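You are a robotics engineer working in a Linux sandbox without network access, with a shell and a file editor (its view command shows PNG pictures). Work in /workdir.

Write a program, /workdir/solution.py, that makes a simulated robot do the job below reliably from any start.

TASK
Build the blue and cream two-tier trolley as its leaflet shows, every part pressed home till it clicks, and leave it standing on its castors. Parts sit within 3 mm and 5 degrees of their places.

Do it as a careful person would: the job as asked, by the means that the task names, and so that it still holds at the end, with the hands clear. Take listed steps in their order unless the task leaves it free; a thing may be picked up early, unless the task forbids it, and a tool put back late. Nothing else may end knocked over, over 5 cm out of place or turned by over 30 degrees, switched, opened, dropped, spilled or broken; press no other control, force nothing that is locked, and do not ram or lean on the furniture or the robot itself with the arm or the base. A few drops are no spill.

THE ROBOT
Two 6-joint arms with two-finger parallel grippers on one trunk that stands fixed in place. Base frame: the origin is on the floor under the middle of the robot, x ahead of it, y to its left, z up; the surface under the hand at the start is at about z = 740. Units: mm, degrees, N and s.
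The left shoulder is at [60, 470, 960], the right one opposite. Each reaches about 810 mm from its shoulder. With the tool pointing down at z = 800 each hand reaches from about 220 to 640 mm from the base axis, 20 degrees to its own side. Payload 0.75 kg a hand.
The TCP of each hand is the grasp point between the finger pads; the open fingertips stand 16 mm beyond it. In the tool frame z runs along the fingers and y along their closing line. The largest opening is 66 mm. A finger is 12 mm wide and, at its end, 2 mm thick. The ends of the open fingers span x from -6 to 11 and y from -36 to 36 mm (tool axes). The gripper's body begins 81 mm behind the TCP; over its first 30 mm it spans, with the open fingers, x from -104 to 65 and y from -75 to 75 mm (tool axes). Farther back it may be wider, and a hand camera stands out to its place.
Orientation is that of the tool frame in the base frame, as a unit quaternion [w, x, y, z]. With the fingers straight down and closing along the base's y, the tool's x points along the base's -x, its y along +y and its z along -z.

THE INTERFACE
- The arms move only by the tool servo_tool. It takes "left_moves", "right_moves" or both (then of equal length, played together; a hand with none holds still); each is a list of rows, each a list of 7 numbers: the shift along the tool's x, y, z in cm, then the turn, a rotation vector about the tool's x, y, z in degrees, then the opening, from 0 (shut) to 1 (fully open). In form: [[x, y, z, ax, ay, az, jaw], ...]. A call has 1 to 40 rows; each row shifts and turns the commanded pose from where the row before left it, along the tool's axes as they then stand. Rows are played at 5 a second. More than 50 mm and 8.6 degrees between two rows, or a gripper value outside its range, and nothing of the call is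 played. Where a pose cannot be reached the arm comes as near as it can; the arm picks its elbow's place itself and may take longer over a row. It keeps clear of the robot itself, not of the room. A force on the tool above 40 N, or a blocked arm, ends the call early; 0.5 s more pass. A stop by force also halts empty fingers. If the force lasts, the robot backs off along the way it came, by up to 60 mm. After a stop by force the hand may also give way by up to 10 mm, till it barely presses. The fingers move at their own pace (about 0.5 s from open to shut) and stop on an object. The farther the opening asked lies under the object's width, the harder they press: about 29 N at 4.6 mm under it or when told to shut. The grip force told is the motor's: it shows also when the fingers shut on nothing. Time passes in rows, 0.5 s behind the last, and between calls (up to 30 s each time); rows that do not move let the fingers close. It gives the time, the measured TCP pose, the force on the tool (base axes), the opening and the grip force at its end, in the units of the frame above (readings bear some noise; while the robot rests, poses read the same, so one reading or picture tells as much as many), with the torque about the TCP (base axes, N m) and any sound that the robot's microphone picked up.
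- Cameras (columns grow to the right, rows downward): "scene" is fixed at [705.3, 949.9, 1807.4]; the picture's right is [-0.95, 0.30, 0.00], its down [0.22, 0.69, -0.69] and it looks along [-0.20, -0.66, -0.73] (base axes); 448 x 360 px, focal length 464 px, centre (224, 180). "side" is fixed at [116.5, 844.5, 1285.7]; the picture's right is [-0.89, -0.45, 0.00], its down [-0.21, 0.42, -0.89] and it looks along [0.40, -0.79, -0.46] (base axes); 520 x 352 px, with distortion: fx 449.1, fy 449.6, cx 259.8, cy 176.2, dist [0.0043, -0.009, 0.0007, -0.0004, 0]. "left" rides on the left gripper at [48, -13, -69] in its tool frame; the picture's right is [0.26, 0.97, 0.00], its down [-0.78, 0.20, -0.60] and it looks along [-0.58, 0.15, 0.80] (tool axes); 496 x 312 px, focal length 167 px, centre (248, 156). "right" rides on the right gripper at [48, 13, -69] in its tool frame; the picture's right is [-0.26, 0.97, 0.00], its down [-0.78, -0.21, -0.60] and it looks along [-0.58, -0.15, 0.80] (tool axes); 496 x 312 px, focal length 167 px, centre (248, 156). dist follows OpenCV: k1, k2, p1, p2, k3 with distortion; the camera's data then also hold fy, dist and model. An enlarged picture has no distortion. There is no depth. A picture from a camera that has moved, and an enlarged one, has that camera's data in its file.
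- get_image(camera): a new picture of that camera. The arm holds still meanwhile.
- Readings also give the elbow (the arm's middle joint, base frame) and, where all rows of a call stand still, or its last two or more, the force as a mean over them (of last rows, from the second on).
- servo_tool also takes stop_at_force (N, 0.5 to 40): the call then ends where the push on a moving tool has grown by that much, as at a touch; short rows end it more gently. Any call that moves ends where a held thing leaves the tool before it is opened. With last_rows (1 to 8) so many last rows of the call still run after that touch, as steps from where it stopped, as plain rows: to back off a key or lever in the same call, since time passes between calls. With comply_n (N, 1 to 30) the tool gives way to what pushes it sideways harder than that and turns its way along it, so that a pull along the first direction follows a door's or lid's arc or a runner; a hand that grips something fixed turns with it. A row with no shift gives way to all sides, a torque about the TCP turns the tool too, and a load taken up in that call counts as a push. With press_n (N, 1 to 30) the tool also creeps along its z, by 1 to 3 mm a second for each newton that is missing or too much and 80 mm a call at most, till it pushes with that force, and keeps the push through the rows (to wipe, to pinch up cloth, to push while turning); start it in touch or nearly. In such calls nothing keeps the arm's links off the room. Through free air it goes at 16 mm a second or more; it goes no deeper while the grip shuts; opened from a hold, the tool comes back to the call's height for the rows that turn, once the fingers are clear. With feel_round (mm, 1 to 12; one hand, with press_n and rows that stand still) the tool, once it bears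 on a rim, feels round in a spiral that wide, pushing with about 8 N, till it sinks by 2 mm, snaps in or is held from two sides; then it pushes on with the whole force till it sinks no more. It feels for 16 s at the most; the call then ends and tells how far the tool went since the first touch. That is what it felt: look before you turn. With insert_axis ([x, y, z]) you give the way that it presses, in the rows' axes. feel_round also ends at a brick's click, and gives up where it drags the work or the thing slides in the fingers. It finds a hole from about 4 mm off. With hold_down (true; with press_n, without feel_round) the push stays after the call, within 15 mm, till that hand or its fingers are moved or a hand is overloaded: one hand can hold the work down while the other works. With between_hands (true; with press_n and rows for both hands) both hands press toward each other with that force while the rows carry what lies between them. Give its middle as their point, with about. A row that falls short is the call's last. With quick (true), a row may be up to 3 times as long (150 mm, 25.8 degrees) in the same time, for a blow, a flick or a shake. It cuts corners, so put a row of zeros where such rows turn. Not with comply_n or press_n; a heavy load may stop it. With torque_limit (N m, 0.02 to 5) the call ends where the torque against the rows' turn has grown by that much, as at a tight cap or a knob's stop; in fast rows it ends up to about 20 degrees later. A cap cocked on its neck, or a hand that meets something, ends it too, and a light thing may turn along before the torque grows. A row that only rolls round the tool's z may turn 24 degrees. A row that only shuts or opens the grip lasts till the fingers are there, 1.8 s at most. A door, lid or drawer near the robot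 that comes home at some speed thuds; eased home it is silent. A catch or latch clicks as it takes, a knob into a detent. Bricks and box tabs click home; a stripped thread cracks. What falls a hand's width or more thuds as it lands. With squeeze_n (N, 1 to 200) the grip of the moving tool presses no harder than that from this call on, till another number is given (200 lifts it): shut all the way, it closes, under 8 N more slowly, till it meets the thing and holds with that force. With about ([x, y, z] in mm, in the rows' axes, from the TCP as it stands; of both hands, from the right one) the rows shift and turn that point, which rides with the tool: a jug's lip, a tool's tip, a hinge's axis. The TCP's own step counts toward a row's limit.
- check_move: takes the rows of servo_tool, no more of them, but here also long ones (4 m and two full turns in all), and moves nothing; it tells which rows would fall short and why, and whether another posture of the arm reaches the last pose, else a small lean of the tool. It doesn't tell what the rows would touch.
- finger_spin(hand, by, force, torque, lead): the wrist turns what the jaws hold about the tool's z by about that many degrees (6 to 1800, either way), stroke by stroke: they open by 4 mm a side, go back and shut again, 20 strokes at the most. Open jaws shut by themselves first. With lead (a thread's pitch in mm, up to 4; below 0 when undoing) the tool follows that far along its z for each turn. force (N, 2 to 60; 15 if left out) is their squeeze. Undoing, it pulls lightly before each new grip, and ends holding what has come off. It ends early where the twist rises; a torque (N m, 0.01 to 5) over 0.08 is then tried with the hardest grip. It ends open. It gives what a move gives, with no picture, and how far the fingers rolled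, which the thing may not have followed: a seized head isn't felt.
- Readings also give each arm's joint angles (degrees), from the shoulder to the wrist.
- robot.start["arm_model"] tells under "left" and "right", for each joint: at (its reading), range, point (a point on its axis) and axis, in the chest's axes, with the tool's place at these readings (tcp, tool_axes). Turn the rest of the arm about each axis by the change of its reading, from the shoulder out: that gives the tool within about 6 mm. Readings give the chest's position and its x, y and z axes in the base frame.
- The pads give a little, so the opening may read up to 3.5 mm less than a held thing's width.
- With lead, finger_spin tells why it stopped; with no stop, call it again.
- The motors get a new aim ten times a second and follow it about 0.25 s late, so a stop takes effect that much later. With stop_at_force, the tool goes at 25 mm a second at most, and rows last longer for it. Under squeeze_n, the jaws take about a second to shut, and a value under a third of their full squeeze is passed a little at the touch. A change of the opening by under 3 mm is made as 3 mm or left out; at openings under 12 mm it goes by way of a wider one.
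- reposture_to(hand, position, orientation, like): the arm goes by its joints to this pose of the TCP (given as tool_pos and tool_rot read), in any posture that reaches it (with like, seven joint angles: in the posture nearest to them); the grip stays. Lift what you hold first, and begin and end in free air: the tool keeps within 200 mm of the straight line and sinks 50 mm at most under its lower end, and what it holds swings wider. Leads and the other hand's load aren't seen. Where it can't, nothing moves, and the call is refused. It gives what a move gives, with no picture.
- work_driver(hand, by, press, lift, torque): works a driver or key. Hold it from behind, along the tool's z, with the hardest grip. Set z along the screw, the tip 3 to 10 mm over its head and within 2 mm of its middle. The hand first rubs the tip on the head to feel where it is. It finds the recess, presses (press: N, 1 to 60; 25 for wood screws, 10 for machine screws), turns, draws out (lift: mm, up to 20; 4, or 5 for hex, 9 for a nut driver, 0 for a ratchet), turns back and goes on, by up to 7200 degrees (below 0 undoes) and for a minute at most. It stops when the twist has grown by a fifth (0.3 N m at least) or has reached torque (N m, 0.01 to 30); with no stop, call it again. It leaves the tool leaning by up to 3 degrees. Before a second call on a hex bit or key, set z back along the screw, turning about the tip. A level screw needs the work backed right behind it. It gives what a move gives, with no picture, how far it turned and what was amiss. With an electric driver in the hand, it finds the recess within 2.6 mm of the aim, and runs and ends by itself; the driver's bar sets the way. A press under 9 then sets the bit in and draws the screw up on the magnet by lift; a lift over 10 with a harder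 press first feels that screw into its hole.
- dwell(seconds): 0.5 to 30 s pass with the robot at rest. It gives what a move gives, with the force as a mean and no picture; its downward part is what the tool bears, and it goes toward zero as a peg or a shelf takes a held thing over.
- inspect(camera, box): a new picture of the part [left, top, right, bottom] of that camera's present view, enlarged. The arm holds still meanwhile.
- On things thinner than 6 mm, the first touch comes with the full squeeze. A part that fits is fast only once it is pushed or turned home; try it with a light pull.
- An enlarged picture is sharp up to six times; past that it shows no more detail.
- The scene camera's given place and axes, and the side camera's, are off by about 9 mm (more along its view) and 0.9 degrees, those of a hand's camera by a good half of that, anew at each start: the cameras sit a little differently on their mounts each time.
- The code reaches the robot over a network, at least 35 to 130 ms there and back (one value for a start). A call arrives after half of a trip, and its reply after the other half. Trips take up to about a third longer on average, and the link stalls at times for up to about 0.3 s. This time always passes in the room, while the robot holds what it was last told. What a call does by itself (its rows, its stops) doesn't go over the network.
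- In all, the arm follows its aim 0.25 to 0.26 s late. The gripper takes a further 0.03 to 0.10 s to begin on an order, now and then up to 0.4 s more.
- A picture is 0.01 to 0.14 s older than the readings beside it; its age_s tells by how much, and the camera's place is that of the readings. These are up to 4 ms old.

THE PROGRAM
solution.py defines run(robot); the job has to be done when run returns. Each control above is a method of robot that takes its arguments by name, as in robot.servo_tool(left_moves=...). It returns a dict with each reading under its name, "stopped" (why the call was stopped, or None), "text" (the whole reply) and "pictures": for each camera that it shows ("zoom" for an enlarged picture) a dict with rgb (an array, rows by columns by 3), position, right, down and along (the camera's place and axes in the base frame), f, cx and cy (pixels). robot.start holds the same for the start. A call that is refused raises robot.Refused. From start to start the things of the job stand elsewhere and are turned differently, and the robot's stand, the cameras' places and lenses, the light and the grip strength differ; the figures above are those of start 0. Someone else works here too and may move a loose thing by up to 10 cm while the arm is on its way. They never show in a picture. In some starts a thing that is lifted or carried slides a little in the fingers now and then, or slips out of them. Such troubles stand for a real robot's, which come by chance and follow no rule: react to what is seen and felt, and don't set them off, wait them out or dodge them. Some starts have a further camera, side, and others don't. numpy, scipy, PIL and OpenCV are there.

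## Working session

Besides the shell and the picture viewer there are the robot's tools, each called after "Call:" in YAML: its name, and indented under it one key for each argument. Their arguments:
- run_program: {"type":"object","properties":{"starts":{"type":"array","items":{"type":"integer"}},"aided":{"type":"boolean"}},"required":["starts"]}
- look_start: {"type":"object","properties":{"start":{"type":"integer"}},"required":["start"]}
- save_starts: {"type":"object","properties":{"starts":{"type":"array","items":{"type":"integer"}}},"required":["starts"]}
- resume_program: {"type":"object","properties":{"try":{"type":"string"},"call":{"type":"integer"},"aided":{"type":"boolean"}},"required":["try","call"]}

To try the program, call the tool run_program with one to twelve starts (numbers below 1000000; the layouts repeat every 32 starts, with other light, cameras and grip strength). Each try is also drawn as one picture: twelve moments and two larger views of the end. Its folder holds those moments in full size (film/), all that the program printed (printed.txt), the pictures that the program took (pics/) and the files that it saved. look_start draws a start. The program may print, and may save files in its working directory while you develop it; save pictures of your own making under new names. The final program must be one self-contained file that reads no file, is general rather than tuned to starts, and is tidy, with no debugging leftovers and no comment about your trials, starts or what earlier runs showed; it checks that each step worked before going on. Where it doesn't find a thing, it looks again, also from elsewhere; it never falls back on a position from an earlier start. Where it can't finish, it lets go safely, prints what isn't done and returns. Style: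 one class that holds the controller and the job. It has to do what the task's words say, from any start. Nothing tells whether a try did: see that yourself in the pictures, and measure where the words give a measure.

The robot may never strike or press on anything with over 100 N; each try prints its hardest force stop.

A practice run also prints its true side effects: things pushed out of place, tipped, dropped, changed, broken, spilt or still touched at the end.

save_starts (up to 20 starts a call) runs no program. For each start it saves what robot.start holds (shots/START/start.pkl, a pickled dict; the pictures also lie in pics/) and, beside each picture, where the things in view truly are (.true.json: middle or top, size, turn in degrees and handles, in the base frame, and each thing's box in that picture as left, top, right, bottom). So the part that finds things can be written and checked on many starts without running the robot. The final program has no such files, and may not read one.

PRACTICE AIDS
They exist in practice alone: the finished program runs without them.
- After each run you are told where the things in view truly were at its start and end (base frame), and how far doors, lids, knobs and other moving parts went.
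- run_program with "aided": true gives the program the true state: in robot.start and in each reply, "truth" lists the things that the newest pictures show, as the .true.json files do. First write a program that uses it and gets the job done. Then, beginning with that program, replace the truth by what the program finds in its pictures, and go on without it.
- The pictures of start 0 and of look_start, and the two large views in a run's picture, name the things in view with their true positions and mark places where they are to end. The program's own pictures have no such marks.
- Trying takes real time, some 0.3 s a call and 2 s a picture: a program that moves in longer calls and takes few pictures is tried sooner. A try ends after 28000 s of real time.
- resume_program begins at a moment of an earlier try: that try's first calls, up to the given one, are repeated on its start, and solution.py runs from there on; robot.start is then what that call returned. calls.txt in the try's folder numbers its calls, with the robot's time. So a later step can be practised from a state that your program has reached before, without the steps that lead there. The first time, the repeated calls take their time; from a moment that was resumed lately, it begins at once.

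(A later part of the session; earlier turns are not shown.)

```bash
cd /workdir && awk '/MARK cap 3/,/MARK cap 4/' runs/069_start157/notes.txt | cut -c1-200 | head -90; cat tmp/wv.py
```

```text
[1743 t2406 v314] MARK cap 3 12
[1746 t2408 v315] tray cream 113 [449.88 -31.62 959.94] [-0. -0.  1.] 90.89
[1897 t2572 v356] TROUBLE no further cap is to be found
[1903 t2579 v357] tray cream 123 [449.76 -31.65 960.13] [-0. -0.  1.] 90.94
[1948 t2630 v370] capped 0 2 -1.0
[1954 t2636 v372] capped 1 2 0.67
[1961 t2644 v374] capped 2 2 0.8
[1967 t2651 v376] capped 3 2 0.77
[1970 t2653 v377] tray cream 111 [449.95 -31.64 960.26] [0. 0. 1.] 90.95
[2111 t2805 v418] TROUBLE no further cap is to be found
[2117 t2812 v419] tray cream 123 [449.96 -31.76 960.19] [-0.  0.  1.] 90.92
[2160 t2861 v432] capped 0 2 -1.0
[2166 t2867 v434] capped 1 2 0.66
[2173 t2875 v436] capped 2 2 0.8
[2179 t2882 v438] capped 3 2 0.77
[2182 t2884 v439] tray cream 109 [449.86 -31.89 960.35] [-0.  0.  1.] 90.98
[2327 t3058 v480] TROUBLE no further cap is to be found
[2333 t3066 v481] tray cream 119 [450.1  -31.51 959.93] [-0.  0.  1.] 90.89
[2378 t3118 v494] capped 0 2 -1.0
[2384 t3124 v496] capped 1 2 0.68
[2391 t3132 v498] capped 2 2 0.79
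[2397 t3139 v500] capped 3 2 0.79
[2400 t3141 v501] tray cream 109 [449.94 -31.94 960.18] [-0.  0.  1.] 90.92
[2499 t3249 v528] thing None [ 637.69 -227.08  750.  ] 104 32.1
[2518 t3270 v534] examine cap True 1.87 [ 641.4  -229.35  749.59] [-0.16  0.99 -0.04] [-0.98 -0.17 -0.12]
[2518 t3270 v534] grasps [ 641.4  -229.35  749.59] left [('right', 'lump', 113)]
[2522 t3276 v535] last look cap 0.8 0.92 263.86 [ 21.17  54.76  63.98   6.31  37.75 -11.32]
[2530 t3288 v535] took lump [23.4]
[2530 t3288 v535] lift [0, 0, 0]
[2531 t3291 v535] lay [311.   80.  746.2] 140.0 132.3 [64.62 50.   73.12  4.68 33.43 -7.6 ]
[2555 t3335 v538] examine cap True 1.71 [306.59  82.28 749.86] [-0.9   0.43  0.11] [-0.4  -0.9   0.17]
[2555 t3335 v538] grasps [306.59  82.28 749.86] left [('left', 'cap', 53), ('left', 'lump', 91), ('right', 'cap', 74), ('right', 'lump', 100)]
[2560 t3343 v539] last look cap 0.69 0.86 53.56 [-59.2   39.32  91.13   2.98  54.04 139.72]
[2567 t3353 v539] took cap [16.3]
[2567 t3353 v539] lift [25, 14, 10]
[2568 t3356 v539] lay [421.  390.  746.2] -120.0 -20.3 [-15.91  26.16 118.07   7.24  35.82  93.02]
[2584 t3376 v542] examine cap True 1.71 [423.38 390.15 749.16] [-0.36 -0.93 -0.08] [ 0.88 -0.3  -0.37]
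[2588 t3382 v543] last look cap 0.69 0.93 25.08 [ -32.41   35.29  113.81   47.58   54.96 -143.33]
[2591 t3387 v543] took cap [16.6]
[2591 t3387 v543] lift [0, 0, 0]
[2592 t3390 v543] insert cap 0 3 16.34 [-67.99  35.29  63.98  46.71 104.3   66.29]
[2597 t3397 v544] tray cream 119 [449.78 -31.74 959.93] [-0. -0.  1.] 90.93
[2604 t3406 v546] watch cap 2 0.65 [ 0.21 -0.2   0.69] [-0.   2.1 -0. ]
[2607 t3413 v546] hooked [-4.01  2.37 -8.98] 16.5
[2609 t3414 v546] TEXT ['heard: snap']
[2609 t3415 v546] push 9 [0, 0] [-2.34 -0.44 -1.25] [[1.8, -0.4, 15.9]]
[2612 t3419 v546] MARK cap 4 13
import sys
from devb import *
def sheet(items,out,cols=4,k=1):
    ims=[cv2.resize(i,None,fx=k,fy=k,interpolation=cv2.INTER_AREA) if k!=1 else i for i in items]
    h=max(i.shape[0] for i in ims); w=max(i.shape[1] for i in ims)
    S=np.zeros((h*((len(ims)+cols-1)//cols),w*cols,3),np.uint8)
    for n,i in enumerate(ims): S[n//cols*h:n//cols*h+i.shape[0],n%cols*w:n%cols*w+i.shape[1]]=i
    cv2.imwrite(out,S[...,::-1])
def label(im,t): cv2.putText(im,t,(4,16),0,.55,(255,255,0),2); return im
if __name__=='__main__':
    ims=[]
    for spec in sys.argv[1:]:
        run,vs=spec.split(':'); s,L=load(run)
        for v in map(int,vs.split(',')):
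            V=L[v]; im=overlay(V,V.tube,V.kind,False) if hasattr(V,'tube') else overlay(V,[], 'cap',False)
            ims.append(label(im,'%s v%d %s'%(run[-7:],v,V.tag)))
    sheet(ims,'tmp/o.png',k=.6)
```

```bash
cd /workdir && cat src/70_handle.py | sed -n 1,430p
```

```text
    # ------------------------------------------------------------ taking and leaving

    def holds(self, hand):
        """Whether the fingers stand as far apart as their hold should keep them."""
        hold = self.arms[hand].hold
        return hold is not None and HOLDS[hold][1] < self.width(hand) < HOLDS[hold][2]

    def laden(self, hand):
        """Whether the shut fingers have anything at all between them."""
        return self.arms[hand].hold is not None and self.width(hand) > HOLDS["wall"][1]

    def carry(self, hand, posture):
        self.expect(self.travel(hand, posture) and self.laden(hand), f"the {hand} hand lost its load or met something")

    def set_out(self, way, hold):
        """Opens the fingers for a hold and goes to the beginning of a planned way."""
        self.expect(way, f"a {hold} can't be reached")
        self.grip(way.hand, HOLDS[hold][0])
        self.expect(self.travel(way.hand, way.q[0]), "the arm met something")

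    def close_in(self, goals, hold):
        """Takes one or both hands to their goals and shuts them."""
        for hand, T in goals.items():
            self.expect(self.settle(hand, T, PAD, 0.6), "the fingers met something")
        self.grip(list(goals), 0, GENTLE.get(hold, 200))
        for hand in goals:
            self.arms[hand].hold = hold
        self.note("took", hold, [self.width(hand) for hand in goals])
        self.expect(all(map(self.holds, goals)), f"the fingers missed the {hold}")

    def let_go(self, hands, back=45):
        """Opens the fingers of a hand, or of both, a little and draws them back."""
        hands = [hands] if hands in HANDS else hands
        if self.arms[hands[0]].hold:
            self.grip(hands, min(max(HOLDS[self.arms[hands[0]].hold][0], self.width(hands[0]) + 12), OPENING))
        for arm in map(self.arms.get, hands):
            arm.hold, arm.inside, arm.escape, arm.load = None, None, None, NO_LOAD
        self.glide({hand: self.pose(hand) @ shift(-Z * back) for hand in hands})

    def plan_grasp(self, hand, name, hold, then=None, margin=0):
        """The best way to take a part; then may list ways, in poses of the part, of which one is to follow."""
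        tray = self.bearer(self.parts[name].point)
        poses, cost, inside = grasps(hold, self.parts[name].T, self.ground(tray))
        cost = cost + sum(100 for point, failed in self.misses if failed == hold and norm(point - self.parts[name].point) < 6)
        inside = np.broadcast_to(inside, poses.shape)
        if then is not None:
            cost = cost + self.effort(hand, then @ inv(inside)[:, None, None]).min(1)
            cost += np.maximum(30 + 50 * inside[:, 2, 2], 0)
        if then is not None and hold == "cap":  # level fingers would land on the rim before the cap is home
            cost += np.interp(inside[:, 2, 2], [-0.4, -0.16], [0, 30], right=np.inf)
        way = self.plan(hand, approach(poses), cost, margin, opening=HOLDS[hold][0], ignore=[name, tray, "arm"],
                        more=tray and self.trays[tray][2, 2] > 0 and tray_walls(self.trays[tray]))
        if way:
            way.hold, way.inside = hold, inside[way.index]
        return way

    def best_grasp(self, name, holds, taker, **then):
        """The best way for either hand, rather the taker, to take a part by one of the holds; or None.

        If there is no free way, the fingers may brush the part's neighbours; more so once it has been found out of reach.
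        """
        for margin in (0, -3) + (-7,) * bool(self.retries or self.awkwardness(name)):
            ways = [way for hand in HANDS for hold in holds if (way := self.plan_grasp(hand, name, hold, then.get(hand), margin))]
            self.note("grasps", self.parts[name].point, taker, [(way.hand, way.hold, int(way.cost)) for way in ways])
            if ways:
                for way in ways:
                    to_pass = way.hand != taker and bool(self.relays)
                    way.cost += 150 * (way.hand != taker) + (-30 if to_pass else 30) * (way.hold == "stem")
                return min(ways, key=lambda way: way.cost)
        return None

    def keep_grip(self, hand, goal, inside):
        """Notes how a part lies in the fingers, which were meant to be at the goal and have centred it."""
        miss = inv(self.pose(hand)) @ goal
        self.arms[hand].inside = frame(about(1, rotvec(miss[:3, :3])[1]), miss[:3, 3] * [1, 0, 1]) @ inside

    def keep_load(self, hand):
        """Makes what a hand holds count in its need for room."""
        arm = self.arms[hand]
        self.expect(self.holds(hand), f"the load slipped out of the {hand} hand")
        spheres = np.array(LOADS.get(arm.hold, LOADS.get(KINDS.get(arm.hold))))
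        arm.load = np.c_[place(arm.inside, spheres[:, :3]), spheres[:, 3]]

    def take(self, name, way):
        """Picks up a part by a planned way, if a last look shows it where it was."""
        hand, part = way.hand, self.parts[name]
        self.park(OTHER[hand])
        self.set_out(way, way.hold)
        view = self.read(self.picture(hand, part.point, 90), part.kind, part.point)
        self.note("last look", part.kind, agreement([view], part.T, part.kind), support([view], part.T, part.kind), way.cost, way.q[-1])
        self.expect(agreement([view], part.T, part.kind) > 0.3, f"the {part.kind} has moved")
        self.misses.append((part.point, way.hold))
        self.close_in({hand: way.poses[-1]}, way.hold)
        self.keep_grip(hand, way.poses[-1], way.inside)
        self.forget(name)
        self.lift(hand)
        self.misses.pop()

    def lift(self, hand):
        """Raises a part from the table: straight up or, where something overhangs it, back along the tool."""
        def tightness(T):
            return np.clip(4 - self.room(hand, self.inverse(hand, between(tool, T, 6)), ignore=["table", "arm"]), 0, 30).sum()

        tool = self.pose(hand)
        self.keep_load(hand)
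        ends = [shift(Z * up) @ tool @ shift(-Z * back) for up, back in ((55, 0), (25, 40), (3, 60))]
        self.note("lift", [int(tightness(T)) for T in ends])
        self.glide({hand: min(ends, key=tightness)})
        self.keep_load(hand)

    def watch(self, hand):
        """Has the other hand measure how a part has come to lie in the fingers. False if it isn't to be made out."""
        arm, tool = self.arms[hand], self.pose(hand)
        T, kind = tool @ arm.inside, KINDS[arm.hold]
        side = tool[:3, 1] * np.sign(tool[:3, 1] @ (self.arms[OTHER[hand]].shoulder - T[:3, 3]))
        direction = unit((side + (0.4 if kind == "tube" else 1.5) * tool[:3, 2]) * [1, 1, 0]) + 0.6 * Z
        views = self.look_round(kind == "tube", OTHER[hand], tool[:3, 3], 220, direction=direction, ignore=self.trays)
        for view in views:
            view.covered = self.covered(view)
            slide, moved = slipped(view, T, tool @ shift(PAD / 2))
            self.note("slide", slide, rotvec((inv(tool) @ moved @ inv(arm.inside))[:3, :3]))
            T = moved if abs(slide) > 15 or norm(moved[:3, 2] - T[:3, 2]) > 0.12 else T
        views += self.look_round(2, OTHER[hand], place(T, Z * 8), 180, 80, direction=direction, ignore=self.trays)
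        self.park(OTHER[hand])
        if views:
            for view in views:
                view.covered = self.covered(view)
            if kind == "tube":
                T, score = track_tube(views, T, tool @ shift(PAD / 2))
            else:
                T, score = track(views, T, kind, frame(T[:3, :3].T @ tool[:3, :3]))
            self.note("watch", kind, len(views), score, (inv(tool) @ T)[:3, 3] - arm.inside[:3, 3], rotvec((inv(tool) @ T @ inv(arm.inside))[:3, :3]))
            for view in views: view.tube, view.was, view.kind = T, tool @ arm.inside, kind  # note
            if score < 0.28:
                return False
            arm.inside = inv(tool) @ T
            self.keep_load(hand)
        return True

    def receive(self, hand, hold, grips, extra):
        """Shuts a hand on the part that the other holds out. True if it has the part as planned."""
        def part():
            return self.pose(OTHER[hand]) @ self.arms[OTHER[hand]].inside

        self.grip(hand, HOLDS[hold][0])
        way = self.plan(hand, approach(part() @ grips, (90, 0)), extra, ignore=["arm"])
        self.expect(way and self.travel(hand, way.q[0]), "the hands can't meet")
        grip = grips[way.index]
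        self.settle(hand, part() @ grip @ shift(-Z * 30), PAD, 1.5)
        self.settle(hand, part() @ grip, PAD, 0.6)
        self.note("taker", way.cost, way.q[-1], place(inv(self.pose(hand)) @ part() @ grip, PAD) - PAD)
        if norm(place(self.pose(hand), PAD) - place(part() @ grip, PAD)) > 3:
            return False
        self.grip(hand, 0)
        self.arms[hand].hold = hold
        self.note("handed", self.width(hand), place(inv(self.pose(hand)) @ part() @ grip, PAD) - PAD, rotvec((inv(self.pose(hand)) @ part() @ grip)[:3, :3]))
        if self.holds(hand):
            self.keep_grip(hand, part() @ grip, inv(grip))
        return self.holds(hand)

    def hand_over(self, giver, hold, grips, extra, turns):
        """Passes a part to the other hand.

        The grips are tool poses in the part's axes, each with an extra cost; turns are ways to hold the part out.
        """
        taker = OTHER[giver]
        x, y, index = grid((330, 380, 430), (-80, 0, 80), range(len(turns)))
        meetings = frame(turns[index.astype(int)], np.c_[x, y, 0 * x + TABLE + 170])
        cost = (self.effort(taker, approach(meetings[:, None] @ grips, (90, 0))) + extra).min(1) + np.abs(y) / 20
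        self.park(taker)
        way = self.plan(giver, meetings[:, None] @ inv(self.arms[giver].inside), cost, margin=15, ignore=["arm"])
        self.expect(way, "the hands can't meet")
        self.note("meet", meetings[way.index][:3, 3], meetings[way.index][:3, 2], way.cost, way.q[-1])
        self.carry(giver, way.q[0])
        for _ in range(3):
            if self.receive(taker, hold, grips, extra):
                self.let_go(giver, 80)
                return self.keep_load(taker)
            self.let_go(taker, 80)
            self.expect(self.watch(giver), "a part isn't where it was in the fingers")
        raise RuntimeError("a part could not be handed over")

    def clearance(self, points, ignore=()):
        """How far points on the table are from the nearest solid."""
        return np.min([box_distance(solid, points + Z * up) for name, solid in self.solids.items()
                       for up in (3, 20, 50) if name not in ignore], 0)

    def free_places(self, hand, taker, kind, away):
        """Frames on the table where one hand may lay a part for the taker to get, and their costs."""
        half, pitch, along = LYING[kind]
        spots = self.spots[norm(self.spots - self.arms[hand].shoulder) < 720]
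        if away:
            spots = spots[~self.crowding(spots, 75)]
        free = np.minimum(self.clearance(spots), self.inland(spots) - 20)
        worth = (np.minimum(free, 70) - norm(spots - self.pose(hand)[:3, 3]) / 30
                 - np.maximum(norm(spots - self.arms[taker].shoulder) - 540, 0) / 3
                 - np.maximum(norm(spots - self.arms[hand].shoulder) - 560, 0) / 5
                 - sum(np.maximum(50 - norm(spots - point), 0) for point in self.relays))
        spot, yaw = grid(np.argsort(-worth)[:120:3], range(0, 360, 20)).astype(int)
        places = frame(about(2, yaw), spots[spot])
        line = place(places, np.outer(np.linspace(-half, half, 7), X))
        off_table = cKDTree(self.spots).query(line)[0].max(1) > 40
        cost = 3 * np.maximum(30 - self.clearance(line).min(1), 0) + 300 * off_table - worth[spot]
        again = places[:, None] @ fingers(pitch, np.array([0, 180]), [along, 0, 6])
        q = self.inverse(taker, again.reshape(-1, 4, 4), self.home(taker))
        roomy = self.room(taker, q, 26, NO_LOAD, ["arm", "table"]) > 6
        return places, cost + np.minimum(np.where(roomy, strain(q), np.inf).reshape(-1, 2).min(1), 100)

    def lay_down(self, hand, taker, away=False):
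        """Lays a held part on a free place where the taker can get it well. Returns the hand that let it go.

        If asked, the taker's own hand lays it away from the trolley's site. A castor for which the hands
        find no common place goes from hand to hand, or is laid where it can first be taken by its stem.
        """
        arm, kind = self.arms[hand], KINDS[self.arms[hand].hold]
        places, cost = self.free_places(hand, taker, kind, away and hand == taker)
        moves, extra = lowering(arm.hold, arm.inside)
        ways = (places[:, None, None] @ moves @ inv(arm.inside)).reshape(-1, *moves.shape[1:])
        way = self.plan(hand, ways, (cost[:, None] + extra).ravel(), opening=HOLDS[arm.hold][0], load=NO_LOAD)
        if kind == "castor" and hand != taker and (not way or way.cost > 95 or arm.hold == "stem" and len(self.relays) > 1):
            if arm.hold != "stem":
                return self.lay_down(hand, hand)
            self.pass_castor(hand)
            return self.lay_down(taker, taker, away)
        self.expect(way, "there is no free place on the table")
        spot = places[way.index // len(extra)] @ shift(Z * TUBE_HEIGHTS[1]) @ turn(1, 90)
        self.note("lay", spot[:3, 3], heading(spot[:3, 2]), way.cost, way.q[-1])
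        self.carry(hand, way.q[0])
        self.settle(hand, way.poses[1], tolerance=1.5)
        self.follow({hand: np.concatenate([between(a, b, 3) for a, b in zip(way.poses[1:], way.poses[2:])])})
        self.let_go(hand)
        self.relays.append(spot[:3, 3])
        self.register(kind, spot[:3, 3], spot @ shift(-MIDDLE[kind]) if kind == "tube" else None)
        return hand

    def shifting_holds(self, part):
        if part.kind == "cap":
            return ["cap", "lump"]
        holds = ["wheel"] * int(abs(part.T[2, 1]) < 0.6 and len(self.relays) % 4 < 3) + ["stem"] * int(slope(part.T) < 40)
        return holds + ["disc"] * int(abs(part.T[2, 1]) >= 0.6) or ["wheel"]

    def shift_part(self, name, taker, away=False):
        """Moves a castor or cap as lay_down does, or else a neighbour that hems it in. None if nothing can be reached."""
        point = self.parts[name].point
        near = sorted((norm(self.parts[other].point - point), other) for other in self.measured())
        for apart, name in (pair for pair in near if pair[0] < 90):
            taker = self.nearer(point) if apart else taker
            if way := self.best_grasp(name, self.shifting_holds(self.parts[name]), taker):
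                break
        else:
            self.awkward.append(point)
            return None
        self.take(name, way)
        return self.lay_down(way.hand, taker, away)

    # ------------------------------------------------------------ pressing parts home

    def push(self, goals, point, forces):
        """Presses ever harder down on a point of one tool or both, which are to end at the goals.

        True if something clicked.
        """
        snaps, loads, aims = self.snaps, {}, {}
        for hand, T in goals.items():
            q = self.joints(hand)
            self.swing(hand, q)
            loads[hand], aims[hand] = torques(q + self.arms[hand].offsets, point, -Z), place(T, point)
        for force in forces:
            commands = {}
            for hand, T in goals.items():
                q = self.inverse(hand, frame(T[:3, :3], aims[hand]) @ shift(-point))
                commands[hand] = [command_for(q, np.clip(loads[hand] / 0.08, -1, 1), force * loads[hand])]
            if np.isnan(list(commands.values())).any() or any(self.arms[hand].command is None for hand in goals):
                break
            self.play(commands)
            misses = np.array([place(self.pose(hand), point) - place(T, point) for hand, T in goals.items()])
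            aims = {hand: aims[hand] - 0.6 * miss * [1, 1, 0] for hand, miss in zip(goals, misses)}
            self.note("push", force, [0, 0], *misses, [self.reading[hand + "_ft_force"] for hand in goals])
            if self.snaps > snaps or misses[:, 2].min() < -5 or norm(misses[:, :2]).max() > 10:
                break
        for hand in goals:
            self.swing(hand, self.joints(hand))
        return self.snaps > snaps

    def press(self, points):
        """Presses down on a point of the trolley for each hand, with shut fingers."""
        goals = {}
        self.park(*HANDS)
        for hand, point in points.items():
            yaw, tilt, roll = grid(range(0, 360, 20), range(0, 41, 10), (0, 90, 180, 270))
            poses = frame(pointing(yaw, tilt, roll), point) @ shift(-PAD)
            way = self.plan(hand, shift(np.outer([60, 10], Z)) @ poses[:, None], tilt / 3 + 10 * (roll % 180 == 0), 3,
                            opening=0, ignore=self.trolley())
            self.expect(way, "a place to press can't be reached")
            self.note("press", tilt[way.index], roll[way.index], way.cost, way.q[-1])
            self.grip(hand, 0)
            self.expect(self.travel(hand, way.q[0]) and self.settle(hand, way.poses[1], PAD, 1), "the hand met something")
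            goals[hand] = poses[way.index]
        self.glide(goals, 3)
        self.push({hand: shift(-2 * Z) @ T for hand, T in goals.items()}, PAD, PUSHES["tray" if len(goals) > 1 else "cap"])
        self.glide({hand: shift(Z * 60) @ self.pose(hand) for hand in goals})

    def recheck(self, name, hand):
        """Has a hand measure a tray again, and parks it."""
        self.expect(self.locate_tray(name, self.trays[name], hand), f"the {name} tray is not to be seen")
        self.park(hand)

    def socket(self, kind, corner):
        """The mouth of the socket for a part."""
        return place(self.trays[FITTED[kind][0]], SOCKETS[corner] + Z * TRAY[2] * (kind != "castor"))

    def hook_ways(self, hand, kind, corner, yaws):
        """Poses of a part on its way into a socket, from above it to home, for each yaw and way to lean.

        It leans along the arm, which is stiff that way and gives way sideways.
        """
        along, up, lean, _ = np.r_[[HOOKS[kind][0] + [0, 30, 0, 0]], HOOKS[kind], [[0, -SEAT[kind], 0, 0]]].T
        mouth, ways = self.socket(kind, corner), []
        toward = unit((self.arms[hand].shoulder - mouth) * [1, 1, 0])
        for ahead in (toward,) if kind == "castor" else (toward, -toward):
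            path = frame(rot(np.outer(lean, np.cross(Z, ahead))), mouth + np.outer(along, ahead) + np.outer(up, Z))
            ways.append(path @ turn(2, yaws)[:, None])
        return np.concatenate(ways)

    def plan_insertion(self, hand, kind, ways, inside, cost=0):
        return self.plan(hand, ways[:, [0, 1, 8, 11, -1]] @ inv(inside), cost, margin=0 if kind == "tube" else -2,
                         opening=HOLDS["hood" if kind == "castor" else kind][0], load=NO_LOAD)

    def unjam(self, hand):
        """Lets a castor that is wedged deep in its socket stand free, grips it anew and pushes again."""
        for _ in range(2):
            self.note("unjam", self.width(hand))
            self.grip(hand, self.width(hand) + 10)
            self.grip(hand, 0)
            if self.push({hand: shift(-2 * Z) @ self.pose(hand)}, self.arms[hand].inside[:3, 3], (16, 24, 32)):
                return

    def insert(self, hand, kind, corner, yaws=YAWS):
        """Hooks the leaning part's low edge into a socket that faces up, rights the part and presses it home."""
        arm, tray = self.arms[hand], FITTED[kind][0]
        for attempt in range(3 if kind == "cap" else 6):
            self.park(OTHER[hand])
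            ways = self.hook_ways(hand, kind, corner, yaws)
            cost = 22 * (np.arange(len(ways)) >= len(yaws)) + 8 * attempt * self.random.random(len(ways))
            way = self.plan_insertion(hand, kind, ways, arm.inside, cost)
            self.expect(way, f"a {kind}'s socket can't be reached")
            self.note("insert", kind, corner, way.index, way.cost, way.q[-1])
            self.carry(hand, way.q[0])
            self.expect(self.locate_tray(tray, self.trays[tray], OTHER[hand]), f"the {tray} tray is not to be seen")
            planned = arm.inside
            self.expect(self.watch(hand), f"the {kind} isn't where it was in the fingers")
            if norm(place(planned @ inv(arm.inside), -80 * Z) + 80 * Z) > 20:
                continue
            mouth, path = self.socket(kind, corner), self.hook_ways(hand, kind, corner, yaws)[way.index]
            poses, tip, snaps = path @ inv(arm.inside), arm.inside[:3, 3], self.snaps
            self.expect(self.settle(hand, poses[1], tip, 0.7) and self.holds(hand), f"the {kind} slipped or met something")
            self.follow({hand: poses[2:-1]}, np.outer(HOOKS[kind][1:, 3], -Z), tip)
            gone = place(self.pose(hand), tip) - mouth
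            self.note("hooked", gone, self.width(hand))
            along = shift(gone * [1, 1, 0])
            if self.snaps == snaps and gone[2] < -ENTERED[kind]:
                self.push({hand: along @ poses[-1]}, tip, PUSHES[kind])
            if self.snaps == snaps and kind == "castor" and gone[2] < -8:
                self.unjam(hand)
            if self.snaps > snaps:
                self.fitted[kind].add(corner)
                self.relays.clear()
                self.set_tray(tray, along @ self.trays[tray])
                return self.let_go(hand)
            self.swing(hand, self.joints(hand))
            self.glide({hand: shift(Z * (mouth[2] + 35 - place(self.pose(hand), tip)[2])) @ self.pose(hand)}, 5)
        raise RuntimeError(f"a {kind} didn't click")

    # ------------------------------------------------------------ the castors

    def fetch_castor(self, hand):
        """Picks up a castor by its stem, with the wheel hanging down."""
        for _ in range(6):
            name = self.find("castor", hand)
            T = self.parts[name].T
            way = 20 < slope(T) < 42 and T[2, 0] < -0.7 and self.plan_grasp(hand, name, "stem")
            if way and way.cost < 70 + 30 * len(self.relays):
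                return self.take(name, way)
            self.shift_part(name, hand)
        raise RuntimeError("no castor could be taken by its stem")

    def pass_castor(self, giver, extra=0):
        """One hand holds a castor out by its stem, and the other takes it across the hood."""
        yaw, tilt = grid(-SIDE[giver] * np.arange(30, 151, 15), (45, 59))
        self.hand_over(giver, "hood", HOOD_GRIPS, extra + 60 * (1 + HOOD_GRIPS[:, 2, 2]), about(2, yaw) @ about(1, tilt))

    def make_way(self, hand, ways):
        """Measures, and if need be moves, the loose parts that keep the fingers from a castor's ways into its socket."""
        for _ in range(4):
            near = [name for name in self.loose("castor") + self.loose("cap")
                    if box_distance(self.solids[name], ways[0, -1, :3, 3]) < 50]
            if not near or any(self.plan_insertion(hand, "castor", ways, inv(grip)) for grip in HOOD_GRIPS[:2]):
                return
            name = max(near, key=lambda name: (self.parts[name].T is None, self.parts[name].kind == "castor"))
            known, name = self.parts[name].T is not None, self.examine(name, hand)
            if known and name:
                self.shift_part(name, hand, True)

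    def fit_castor(self, corner):
        """Presses a castor into the upturned blue tray; the near ones trail toward the robot."""
        if corner in self.fitted["castor"]:
            return
        hand = self.nearer(self.socket("castor", corner))
        trails = YAWS if SOCKETS[corner, 1] > 0 else np.array([heading(-self.trays["blue"][:3, 1])])
        ways = self.hook_ways(hand, "castor", corner, trails)
        self.make_way(hand, ways)
        self.fetch_castor(OTHER[hand])
        self.pass_castor(OTHER[hand], self.effort(hand, ways[:, [0, -1]] @ HOOD_GRIPS[:, None, None]).min(1))
        self.insert(hand, "castor", corner, trails)

    # ------------------------------------------------------------ turning the tray over

    def choose_site(self):
        """Where the trolley is to stand: within reach of both hands and clear of the other things."""
        x, y = grid(range(400, 561, 5), range(-160, 101, 5))
        sites = frame(about(2, 90), np.c_[x, y, 0 * x + TABLE + CASTOR_HEIGHT])
        outline = place(sites, flat(grid(np.linspace(-149, 149, 21), np.linspace(-88, 88, 11)).T, 5 - CASTOR_HEIGHT))
        gaps = {name: box_distance(solid, outline).min(1) for name, solid in self.solids.items()
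                if name not in self.trolley() + self.loose("castor") + self.loose("cap")}
        elbow_room = np.min([gap for name, gap in gaps.items() if name not in BLOCKS], 0)
        reach = np.max([norm(place(sites, SOCKETS[corner]) - self.arms[hand].shoulder)
                        for hand, corner in zip(HANDS, (1, 3))], 0)
        cost = (x / 4 + np.maximum(reach - 600, 0) ** 2 / 60 + 10 * np.maximum(27 - np.min(list(gaps.values()), 0), 0)
                + np.maximum(80 - elbow_room, 0) ** 2 / 60)
```

```bash
cd /workdir && grep -n "leaflet\|lay \[" runs/069_start157/notes.txt | cut -c1-160 | head -30; ./py tmp/wv.py 069_start157:320,321,322,323,328,329,330,331,339,340,341,342
```

```text
3:[105 t113 v32] leaflet [657.62 -39.53 740.  ] -0.06 448.0 22
67:[296 t393 v67] lay [ 561.  -270.   746.2] 120.0 -19.05 [  13.13   57.83   57.06   24.89   75.25 -114.73]
73:[335 t447 v74] lay [421.  390.  746.2] -100.0 -20.65 [ -3.76  28.21 115.83 -24.07  40.15 -69.72]
79:[361 t485 v78] lay [481.  410.  746.2] -140.0 -4.44 [  3.82  51.32  71.84 -21.21  83.59 -32.38]
116:[530 t711 v118] lay [ 611.  -340.   746.2] 140.0 -4.37 [ 26.69  50.26  81.07 -58.62  47.85 109.49]
122:[556 t751 v122] lay [581.  400.  746.2] 140.0 21.06 [-6.94 50.39 68.7  -2.13 63.43 29.94]
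129:[585 t792 v126] lay [291.   90.  746.2] 100.0 39.79 [-59.18  41.36  87.53   1.87  64.71  15.49]
154:[704 t974 v142] lay [391.  410.  746.2] -80.0 74.68 [ -25.34   31.5   112.26   26.8    61.64 -148.46]
173:[829 t1144 v167] lay [ 521.  -230.   746.2] -60.0 38.58 [  11.89   59.2    60.14   42.87   81.94 -122.21]
180:[877 t1207 v177] lay [ 561.  -260.   746.2] -20.0 -35.05 [ 27.09  44.73  79.18 -10.45  50.04  54.67]
222:[1058 t1461 v205] lay [301.   80.  746.2] -80.0 39.85 [ -57.17   37.94   93.55   -3.24   49.35 -159.72]
228:[1086 t1501 v209] lay [ 551.  -250.   746.2] -80.0 -27.32 [ 15.99  50.71  70.86  24.83  59.72 -96.09]
424:[2531 t3291 v535] lay [311.   80.  746.2] 140.0 132.3 [64.62 50.   73.12  4.68 33.43 -7.6 ]
430:[2568 t3356 v539] lay [421.  390.  746.2] -120.0 -20.3 [-15.91  26.16 118.07   7.24  35.82  93.02]
```

View /workdir/tmp/o.png

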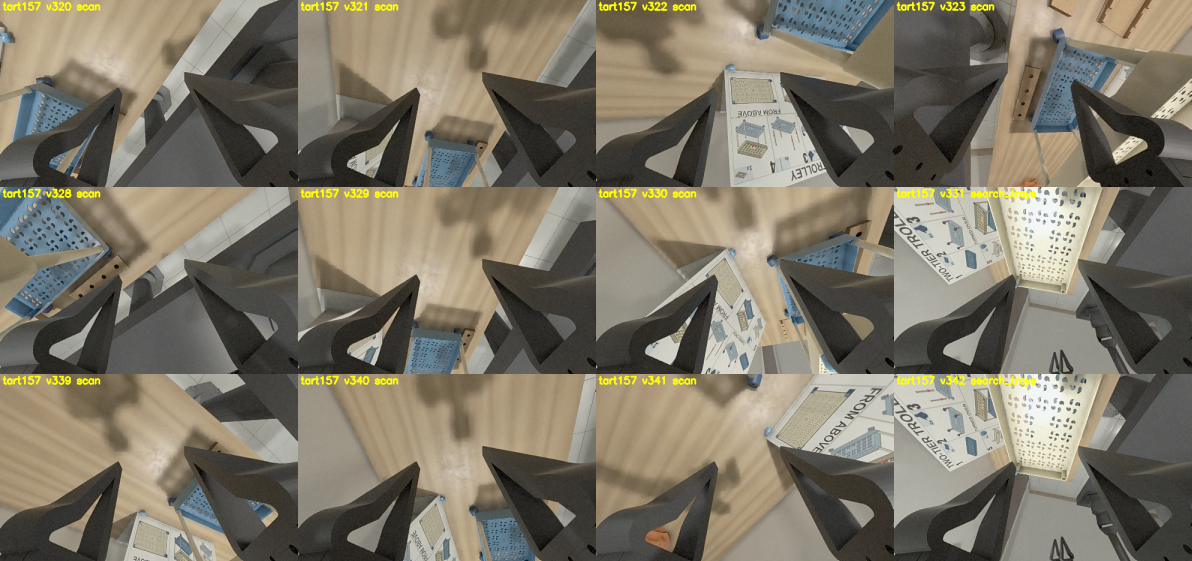

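```bash
cd /workdir && cat tmp/sv.py && grep -n "def corners" -A6 src/10_math.py && grep -n "def box\b\|def box(" -A6 src/10_math.py
```

```text
import sys,re
from devb import *
for run in sys.argv[1:]:
    s,L=load(run)
    n=int(re.search(r'v(\d+)\] MARK finding',open('/workdir/runs/%s/notes.txt'%run).read()).group(1))
    views=[V for V in L[:n] if V.tag in('pattern_views','scan')]
    old=L[n].solids
    s.solids={k:v for k,v in old.items() if k in('platform','left','right','blue','cream','leaflet')}; s.parts={}; s.fitted={k:set() for k in SHAPES}; s.stacked=False
    s.trays={'blue':frame(about(2,90)@about(0,180),[*old['blue'].T[:2,3],774]),'cream':frame(old['cream'].T[:3,:3],[*old['cream'].T[:2,3],740])}
    out=[]; s.note=lambda *a: out.append(a)
    s.find_table(views); s.list_tubes(s.find_tubes(views)); s.find_blocks(views); s.find_blue_things(views); site=s.choose_site()
    print(run,'front',s.front,s.left,'tubes',len(s.loose('tube')),'things',len(s.loose('castor')),len(s.loose('cap')),'rest',s.solids['rest'].T[:2,3].round(),s.solids['rest'].half[1].round(),'was',old['rest'].T[:2,3].round(),old['rest'].half[1],'site',site[:2,3])
```

```bash
cd /workdir && cat src/70_handle.py | sed -n 431,840p; cat src/90_run.py
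```

```text
        self.note("site", sites[cost.argmin(), :3, 3], cost.min())
        return sites[cost.argmin()]

    def crowding(self, points, margin=65):
        """Whether points on the table lie near, under or behind the blue tray or its site."""
        return np.any([(np.abs(points[..., 1] - y) < TRAY[0] / 2 + margin) & (points[..., 0] > x - TRAY[1] / 2 - margin)
                       for x, y in (self.site[:2, 3], self.trays["blue"][:2, 3])], 0)

    def misplaced(self, share):
        """Yields the small parts that are in the trolley's way, each with the hand that should have it.

        If the caps are to be shared, two belong within easy reach of each hand.
        """
        caps = sorted(self.loose("cap"), key=lambda name: self.parts[name].point[1])
        takers = dict(zip(caps, ["right", "right", "left", "left"])) if share else {}
        for name in caps + self.loose("castor"):
            point = self.parts[name].point
            taker = takers.get(name, self.nearer(point))
            far = taker != self.nearer(point) and norm(point - self.arms[taker].shoulder) > 640
            if far or self.crowding(point) or self.bearer(point):
                yield name, taker

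    def clear_site(self):
        """Moves the misplaced parts. Returns the places of those that could not be reached."""
        stuck, share = [], True
        for count in range(18):
            share = share and count < 12 and len(self.relays) < 3
            pending = [(name, taker) for name, taker in self.misplaced(share)
                       if all(norm(self.parts[name].point - point) > 10 for point in stuck)]
            if not pending:
                break
            name, taker = pending[0]
            name = self.examine(name, self.nearer(self.parts[name].point))
            hand = name and self.shift_part(name, taker, True)
            if hand == taker:
                self.relays.clear()
            elif name and not hand:
                stuck.append(self.parts[name].point)
        self.relays.clear()
        return stuck

    def make_room(self):
        """Clears the site; if a part or a far socket is out of reach, it also draws the tray nearer."""
        self.take_stock()
        self.site = self.choose_site()
        stuck, tray = self.clear_site(), self.trays["blue"]
        mouths = place(tray, SOCKETS)
        if not stuck and max(norm(mouth - self.arms[self.nearer(mouth)].shoulder) for mouth in mouths) < 700:
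            return
        x, y = grid(np.arange(0, min(self.site[0, 3] - 30 - tray[0, 3], -1), -5), range(-100, 101, 5))
        moves = np.c_[x, y, 0 * x]
        goals = frame(about(2, 90) @ about(0, 180), tray[:3, 3] + moves)
        outlines = place(goals, flat(grid(np.linspace(-149, 149, 31), (-88, 0, 88)).T, 26))
        gaps = [self.clearance(outlines - moves[:, None] * back, self.trolley()) for back in (0, 0.4)]
        cost = x + np.abs(goals[:, 1, 3]) / 2 + 20 * np.maximum(10 - np.min(gaps, (0, 2)), 0)
        for point in stuck:
            cost -= np.minimum([box_distance(tray_box(goal), point) for goal in goals], 90)
        self.note("slide", goals[cost.argmin(), :3, 3], cost.min())
        self.move_by_wheels(lambda tray: np.r_[[tray], between(tray, goals[cost.argmin()], 15)])
        self.let_go(HANDS)
        self.find_trolley()
        self.site = self.choose_site()
        self.clear_site()

    def reach_for_wheel(self, hand, axles):
        """Goes over a fitted castor whose axle is to pass through some upright frames. Returns the tool's path."""
        pitch, flip = grid(range(-55, 1, 5), (0, 180))
        paths = axles @ turn(1, pitch)[:, None] @ fingers(0, flip, -10 * Z)[:, None]
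        way = self.plan(hand, np.concatenate([approach(paths[:, 0], (60, 25)), paths[:, ::4], paths[:, -1:]], 1),
                        pitch ** 2 / 150, opening=HOLDS["fitted castor"][0], ignore=self.trolley() + ["arm"])
        self.set_out(way, "fitted castor")
        self.note("wheel", pitch[way.index], way.cost, way.q[-1])
        return paths[way.index]

    def straighten(self, hand):
        """Turns the near castor on that side until it trails toward the robot."""
        for _ in range(4):
            seat = self.trays["blue"] @ shift(near_socket(hand) + Z * SEAT["castor"]) @ turn(0, 180) @ turn(2, 90)
            views = self.look_round(2, hand, place(seat, AXLE), 160, 70, ignore=self.trolley())
            for view in views:
                view.covered = self.covered(view)
                view.seat = seat  # note
            angle = swivel(views, seat) if views else 0
            self.note("swivel", hand, angle)
            if abs(angle) < 25:
                return self.park(hand)
            angles = np.linspace(angle, angle - np.clip(angle, -100, 100), 21)
            path = self.reach_for_wheel(hand, seat @ turn(2, angles) @ shift(AXLE) @ turn(2, 180))
            self.close_in({hand: path[0]}, "fitted castor")
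            self.follow({hand: path[1:]})
            self.let_go(hand)
            self.recheck("blue", hand)
        raise RuntimeError("a castor would not turn")

    def move_tray(self, paths):
        self.expect(self.follow(paths) and all(map(self.holds, paths)), "the tray slipped or met something")

    def move_by_wheels(self, course):
        """Takes the upturned tray by its near castors through the poses that course lists for it."""
        self.find_trolley()
        self.park(*HANDS)
        for hand in HANDS:
            self.straighten(hand)
        poses, paths = course(self.trays["blue"]), {}
        for hand in HANDS:
            axles = place(poses, near_socket(hand) + [0, -AXLE[0], SEAT["castor"] - AXLE[2]])
            axles[16:, 2] -= 1.5
            paths[hand] = self.reach_for_wheel(hand, frame(about(2, heading(poses[:, :3, 0]) - 90), axles))
        self.close_in({hand: path[0] for hand, path in paths.items()}, "fitted castor")
        for hand, path in paths.items():
            self.arms[hand].escape = path[::-1]
        self.move_tray({hand: path[1:] for hand, path in paths.items()})
        self.set_tray("blue", poses[-1])

    def raising(self, tray):
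        """The tray's poses while its near side rises, until it stands on its far rim."""
        hinge = shift([0, TRAY[1] / 2, TRAY[2]])
        edge = place(tray, hinge[:3, 3])
        drawn = frame(about(2, 90) @ about(0, 180), [min(520, edge[0] - 35), (edge[1] + self.site[1, 3]) / 2, TABLE])
        bases = np.r_[[tray @ hinge], between(tray @ hinge, drawn, 15), [drawn] * 8]
        return bases @ turn(0, 3.0 * np.arange(len(bases))) @ inv(hinge)

    def set_tray_upright(self):
        """Pinches the standing tray's short walls, one hand after the other, and turns it onto its castors.

        Once the lower castors touch the table, the hands only sink, and the tray pivots between the fingers.
        """
        tray, pivot = self.trays["blue"], shift([0, -35, 23])
        poses = between(tray, self.site, 28)
        to_turn = norm(rotvec(poses[:, :3, :3] @ self.site[:3, :3].T))
        lowest = np.minimum(place(poses, [0, TRAY[1] / 2, TRAY[2]])[:, 2], place(poses, [0, 88, -21.3])[:, 2] - 13.8)
        poses[:, 2, 3] += TABLE - lowest + np.interp(range(28), [0, 2, 6, 10], [4, 8, 8, -1])
        pitch, flip, lag = grid(range(15, 41, 5), (0, 180), (30, 40, 50, 60, 68))
        held = poses @ pivot @ turn(0, np.minimum(to_turn - lag[:, None], 0)) @ inv(pivot)
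        for hand, arm in self.arms.items():
            self.let_go(hand, 60)
            grips = wall_grips(0 * lag + WALLS[0] * SIDE[hand], pivot[1, 3] + 11 * np.tan(np.radians(pitch)), -pitch, flip)
            way = self.plan(hand, np.concatenate([approach(tray @ grips, (60, 0)), held @ grips[:, None]], 1),
                            np.where(lag - pitch > 39, np.inf, (pitch + lag) / 3),
                            opening=HOLDS["wall"][0], ignore=self.trolley() + ["arm"])
            self.expect(way and self.travel(hand, way.q[0]), "the tray's wall can't be reached")
            self.note("pinch", pitch[way.index], flip[way.index], lag[way.index], way.cost, way.q[1], way.q[-1])
            self.grip(hand, HOLDS["wall"][0])
            self.close_in({hand: way.poses[1]}, "wall")
            arm.escape = held[way.index] @ inv(tray) @ self.pose(hand)
        self.set_tray("blue", self.site)
        self.move_tray({hand: arm.escape for hand, arm in self.arms.items()})
        self.let_go(HANDS)

    def turn_over(self):
        if self.trays["blue"][2, 2] < 0:
            self.make_room()
            self.move_by_wheels(self.raising)
            self.set_tray_upright()
            self.find_trolley()
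        self.expect(self.trays["blue"][2, 2] > 0, "the blue tray doesn't stand on its castors")

    def roll_home(self):
        """Measures the trolley; if it has strayed from its site, pinches its near wall and rolls it back."""
        name = self.top()
        home = self.site @ shift(Z * STOREY * self.stacked)
        self.find_trolley()
        if norm(place(self.trays[name], SOCKETS) - place(home, SOCKETS)).max() < 45:
            return
        self.park(*HANDS)
        tray, hand = self.trays[name], self.nearer(self.trays[name][:3, 3] + home[:3, 3] * Y)
        grips, extra = long_wall_grips()
        extra = extra + self.effort(hand, home @ grips[:, None])
        way = self.plan(hand, approach(tray @ grips, (70, 0)), extra, opening=HOLDS["wall"][0], ignore=[name])
        self.note("roll home", tray[:3, 3], home[:3, 3], way and way.cost)
        if way:
            self.set_out(way, "wall")
            self.close_in({hand: way.poses[-1]}, "wall")
            self.glide({hand: home @ inv(tray) @ self.pose(hand)}, 4)
            self.set_tray(name, home)
            self.let_go(hand, 70)
            self.recheck(name, hand)

    # ------------------------------------------------------------ the tubes

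    def fit_tube(self, corner):
        """Stands a tube in a socket of the blue tray, with the hand on that side."""
        if corner in self.fitted["tube"]:
            return
        self.roll_home()
        name, hand = self.find_tube(), self.nearer(self.socket("tube", corner))
        ends = self.hook_ways(hand, "tube", corner, YAWS)[:, [0, -1]]
        way = self.best_grasp(name, ["tube"], self.nearer(self.parts[name].point), **{hand: ends})
        self.expect(way, "a tube can't be reached")
        self.take(name, way)
        if way.hand != hand:
            giver = self.arms[way.hand]
            giver.inside = giver.inside @ END_FOR_END
            side, along, pitch, flip = grid(range(-60, 61, 30), (45, 55), (10, 20, 30), (0, 180))
            grips = turn(2, heading(giver.inside[2, :3]) + side) @ tube_grips(along, pitch, flip, 10)
            extra = (self.effort(hand, ends @ grips[:, None, None]).min(1) + 30 - pitch + (55 - along) / 2
                     + 6 * np.maximum(10 - hands_gap(way.hand, giver.inside @ grips), 0))
            yaw, tilt, spin = grid(range(0, 360, 45), (0, 45, 90, 135, 180), range(0, 360, 45))
            self.hand_over(way.hand, "tube", grips, extra, about(2, yaw) @ about(1, tilt) @ about(2, spin))
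        self.insert(hand, "tube", corner)

    # ------------------------------------------------------------ the cream tray

    def tray_way(self):
        """Poses of the cream tray on its way onto the tubes; its near side leans down and is hooked on first."""
        along, up, lean, _ = np.r_[[LIGHT_HOOK[0] + [0, 25, 0, 0]], LIGHT_HOOK[:-1], TRAY_LANDING].T
        hinge = Y * SOCKETS[0, 1]
        return (self.trays["blue"] @ shift(hinge + Z * TUBE_TOP) @ turn(0, -lean)
                @ shift(np.outer(up, Z) - np.outer(along, Y) - hinge))

    def fetch_cream_tray(self):
        """Pinches the middle of a long wall and lifts the tray. Returns the hand that has it."""
        self.park(*HANDS)
        self.refind_cream_tray()
        hand = self.nearer(self.trays["cream"][:3, 3])
        grips, extra = long_wall_grips()
        extra = extra + self.effort(hand, self.tray_way()[[0, -1]] @ grips[:, None])
        trays = self.trays["cream"] @ turn(2, np.array([0, 180]))
        way = self.plan(hand, approach(np.concatenate(trays[:, None] @ grips), (70, 0)), np.tile(extra, 2),
                        opening=HOLDS["wall"][0], ignore=["cream", "arm"])
        self.park(OTHER[hand])
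        self.set_out(way, "wall")
        self.note("cream grip", way.index, way.cost, way.q[-1])
        tray = self.trays["cream"] = trays[way.index // len(grips)]
        found = find_pattern(self.picture(hand), tray @ shift(Z * FLOOR))
        self.note("last look tray", found and (len(found.points), found.lead, (inv(tray) @ found.T)[:3, 3]))
        self.expect(found and norm(found.T[:3, 3] - tray[:3, 3]) < 7, "the cream tray has moved")
        self.close_in({hand: way.poses[-1]}, "wall")
        self.arms[hand].inside = inv(self.pose(hand)) @ tray
        del self.solids["cream"]
        self.glide({hand: shift(Z * 90) @ self.pose(hand)})
        self.keep_load(hand)
        return hand

    def put_back(self, hand):
        """Sets the cream tray down where it lay."""
        poses = shift(np.outer([90, 1], Z)) @ self.trays["cream"] @ inv(self.arms[hand].inside)
        way = self.plan(hand, poses[None], load=NO_LOAD, ignore=["cream"])
        self.expect(way, "the cream tray can't be put back")
        self.carry(hand, way.q[0])
        self.glide({hand: poses[1]}, 5)
        self.let_go(hand, 70)
        self.set_tray("cream", self.trays["cream"])

    def watch_tray(self, hand):
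        """Has the other hand measure how the tray hangs in the fingers; returns its pose."""
        arm = self.arms[hand]
        T = next(self.sight_tray("cream", self.pose(hand) @ arm.inside, OTHER[hand]), None)
        self.park(OTHER[hand])
        self.expect(T is not None, "the tray isn't where it was in the fingers")
        self.note("in hand", (inv(self.pose(hand) @ arm.inside) @ T)[:3, 3], rotvec((inv(self.pose(hand) @ arm.inside) @ T)[:3, :3]))
        arm.inside = inv(self.pose(hand)) @ T
        self.keep_load(hand)
        return T

    def lands(self, hand):
        """Whether all the held tray's sockets are on the tubes; if only just, it is first lowered farther."""
        for again in (False, True):
            tray = self.watch_tray(hand)
            depths = TUBE_TOP - place(inv(self.trays["blue"]) @ tray, SOCKETS)[:, 2]
            self.note("depths", depths)
            if again or depths.min() > 4 or depths.max() < 2.5:
                return depths.min() > 4
            self.glide({hand: level(tray, self.site[2, 3] + TUBE_TOP - 12) @ inv(self.arms[hand].inside)}, 3)

    def mount_cream_tray(self):
        """Hooks the cream tray onto the near tubes, lowers it onto the far ones and lets go."""
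        if self.stacked:
            return
        self.roll_home()
        hand = self.fetch_cream_tray()
        arm, waiting = self.arms[hand], self.joints(hand)
        for aside in (0, 0, 2, -2, 3.5):
            self.recheck("blue", OTHER[hand])
            way = self.plan(hand, self.tray_way()[None, [0, 1, 8, -1]] @ inv(arm.inside), load=NO_LOAD)
            self.expect(way, "the tubes' tops can't be reached")
            self.note("mount", way.cost, way.q[-1])
            self.carry(hand, way.q[0])
            self.watch_tray(hand)
            poses, hinge = shift(-X * aside) @ self.tray_way() @ inv(arm.inside), place(arm.inside, Y * SOCKETS[0, 1])
            self.expect(self.settle(hand, poses[1], hinge, 0.6, 4), "the tray met something")
            self.follow({hand: poses[2:]})
            if self.lands(hand):
                self.stacked = True
                self.set_tray("cream", level(self.pose(hand) @ arm.inside, self.site[2, 3] + STOREY))
                return self.let_go(hand)
            self.glide({hand: shift(Z * 30) @ self.pose(hand)}, 3)
            self.glide({hand: shift(Z * 30) @ self.pose(hand)})
            self.carry(hand, waiting)
        raise RuntimeError("the cream tray didn't go onto the tubes")

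    def all_clicked(self):
        return self.snaps >= sum(map(len, self.fitted.values())) + self.stacked

    def press_cream_tray(self):
        """Presses on the tray's floor with both hands until it clicks."""
        if not self.all_clicked():
            self.find_trolley()
            self.press({hand: place(self.trays["cream"], [90 * SIDE[hand], 0, FLOOR + 2]) for hand in HANDS})
        self.expect(self.all_clicked(), "a joint hasn't clicked")

    # ------------------------------------------------------------ the caps

    def capped(self, corner):
        """Whether a cap is to be seen in a corner of the cream tray."""
        T = shift(self.socket("cap", corner) - Z * SEAT["cap"])
        hand = self.nearer(T[:3, 3])
        self.park(OTHER[hand])
        views = self.look_round(2, hand, place(T, MIDDLE["cap"]), 180, 70, ignore=self.trolley())
        for view in views:
            view.evidence, view.covered = blueness(view.rgb), self.covered(view)
        self.note("capped", corner, len(views), agreement(views, T, "cap"))
        return agreement(views, T, "cap") > 0

    def fit_cap(self, corner):
        """Takes a cap by its head and presses it into the top of a corner."""
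        if corner in self.fitted["cap"]:
            return
        self.roll_home()
        owner = self.nearer(self.socket("cap", corner))
        for _ in range(6):
            name = self.find("cap", owner)
            for hand in (owner, OTHER[owner]):
                ways = self.hook_ways(hand, "cap", corner, YAWS)
                way = self.plan_grasp(hand, name, "cap", ways[:, [0, -1]])
                if way and way.cost < 200 + 50 * len(self.relays) and self.plan_insertion(hand, "cap", ways, way.inside):
                    self.take(name, way)
                    return self.insert(hand, "cap", corner)
            self.shift_part(name, owner, True)
        raise RuntimeError("no cap could be taken by its head")

    def finish(self):
        """Presses the joints again if one was heard to come loose, and sees that the trolley stands."""
        for corner in range(4):
            self.fit_cap(corner)
            if not self.all_clicked():
                self.find_trolley()
                mouth = self.socket("cap", corner)
                self.press({self.nearer(mouth): mouth + Z * 15})
        self.press_cream_tray()
        self.find_trolley()

    # ------------------------------------------------------------ the job

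    def free_hands(self):
        """Puts down whatever the hands hold and parks them."""
        escapes = {}
        for hand, arm in self.arms.items():
            if arm.escape is not None and self.holds(hand):
                escapes[hand], arm.escape = arm.escape, None
            elif arm.inside is None or not self.laden(hand):
                self.let_go(hand, 60 if arm.hold or self.room(hand, self.joints(hand)[None])[0] < 15 else 0)
        if escapes:
            first = max(norm(path[:, :3, 3] - self.pose(hand)[:3, 3]).argmin() for hand, path in escapes.items())
            self.follow({hand: path[first:] for hand, path in escapes.items()})
            self.let_go(list(escapes), 60)
        for hand, arm in self.arms.items():
            if arm.hold:
                self.glide({hand: shift(Z * 40) @ self.pose(hand)})
                self.park(OTHER[hand])
                if arm.hold == "tube":
                    self.watch(hand)
                if arm.hold == "wall":
                    self.put_back(hand)
                else:
                    self.lay_down(hand, hand)
        self.park(*HANDS)

    def recover(self):
        """After trouble: frees the hands, and looks where the trolley and the loose parts now are."""
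        self.free_hands()
        if self.site is not None:
            self.take_stock()
            self.search_trays()
        if self.stacked:
            self.fitted["cap"] = set(filter(self.capped, range(4)))
            self.set_tray("cream", self.trays["cream"])

    def persist(self, step, *arguments):
        """Does a step of the job; after trouble it recovers and tries again. False if all tries fail."""
        for self.retries in range(7):
            try:
                if self.retries:
                    self.recover()
                step(*arguments)
                return True
            except Exception as trouble:
                print(f"Trouble: {trouble}.")
                self.note("TROUBLE", trouble)
        return False

    def build(self):
        """Does the leaflet's steps in their order, and prints those that could not be done."""
        steps = [("finding the parts", self.survey),
                 ("castor 1", self.fit_castor, 1), ("castor 2", self.fit_castor, 3), ("making room", self.make_room),
                 ("castor 3", self.fit_castor, 0), ("castor 4", self.fit_castor, 2), ("turning over", self.turn_over),
                 *((f"tube {i + 1}", self.fit_tube, corner) for i, corner in enumerate((3, 2, 1, 0))),
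                 ("the cream tray", self.mount_cream_tray), ("pressing it home", self.press_cream_tray),
                 *((f"cap {i + 1}", self.fit_cap, corner) for i, corner in enumerate((3, 1, 2, 0))),
                 ("the last check", self.finish)]
        while steps and self.persist(*steps[0][1:]):
            self.mark(steps[0][0])
            steps.pop(0)
        self.persist(self.free_hands)
        print(f"Not done: {', '.join(step[0] for step in steps)}." if steps else "The trolley is built.")

def run(robot):
    TrolleyBuilder(robot).build()
```

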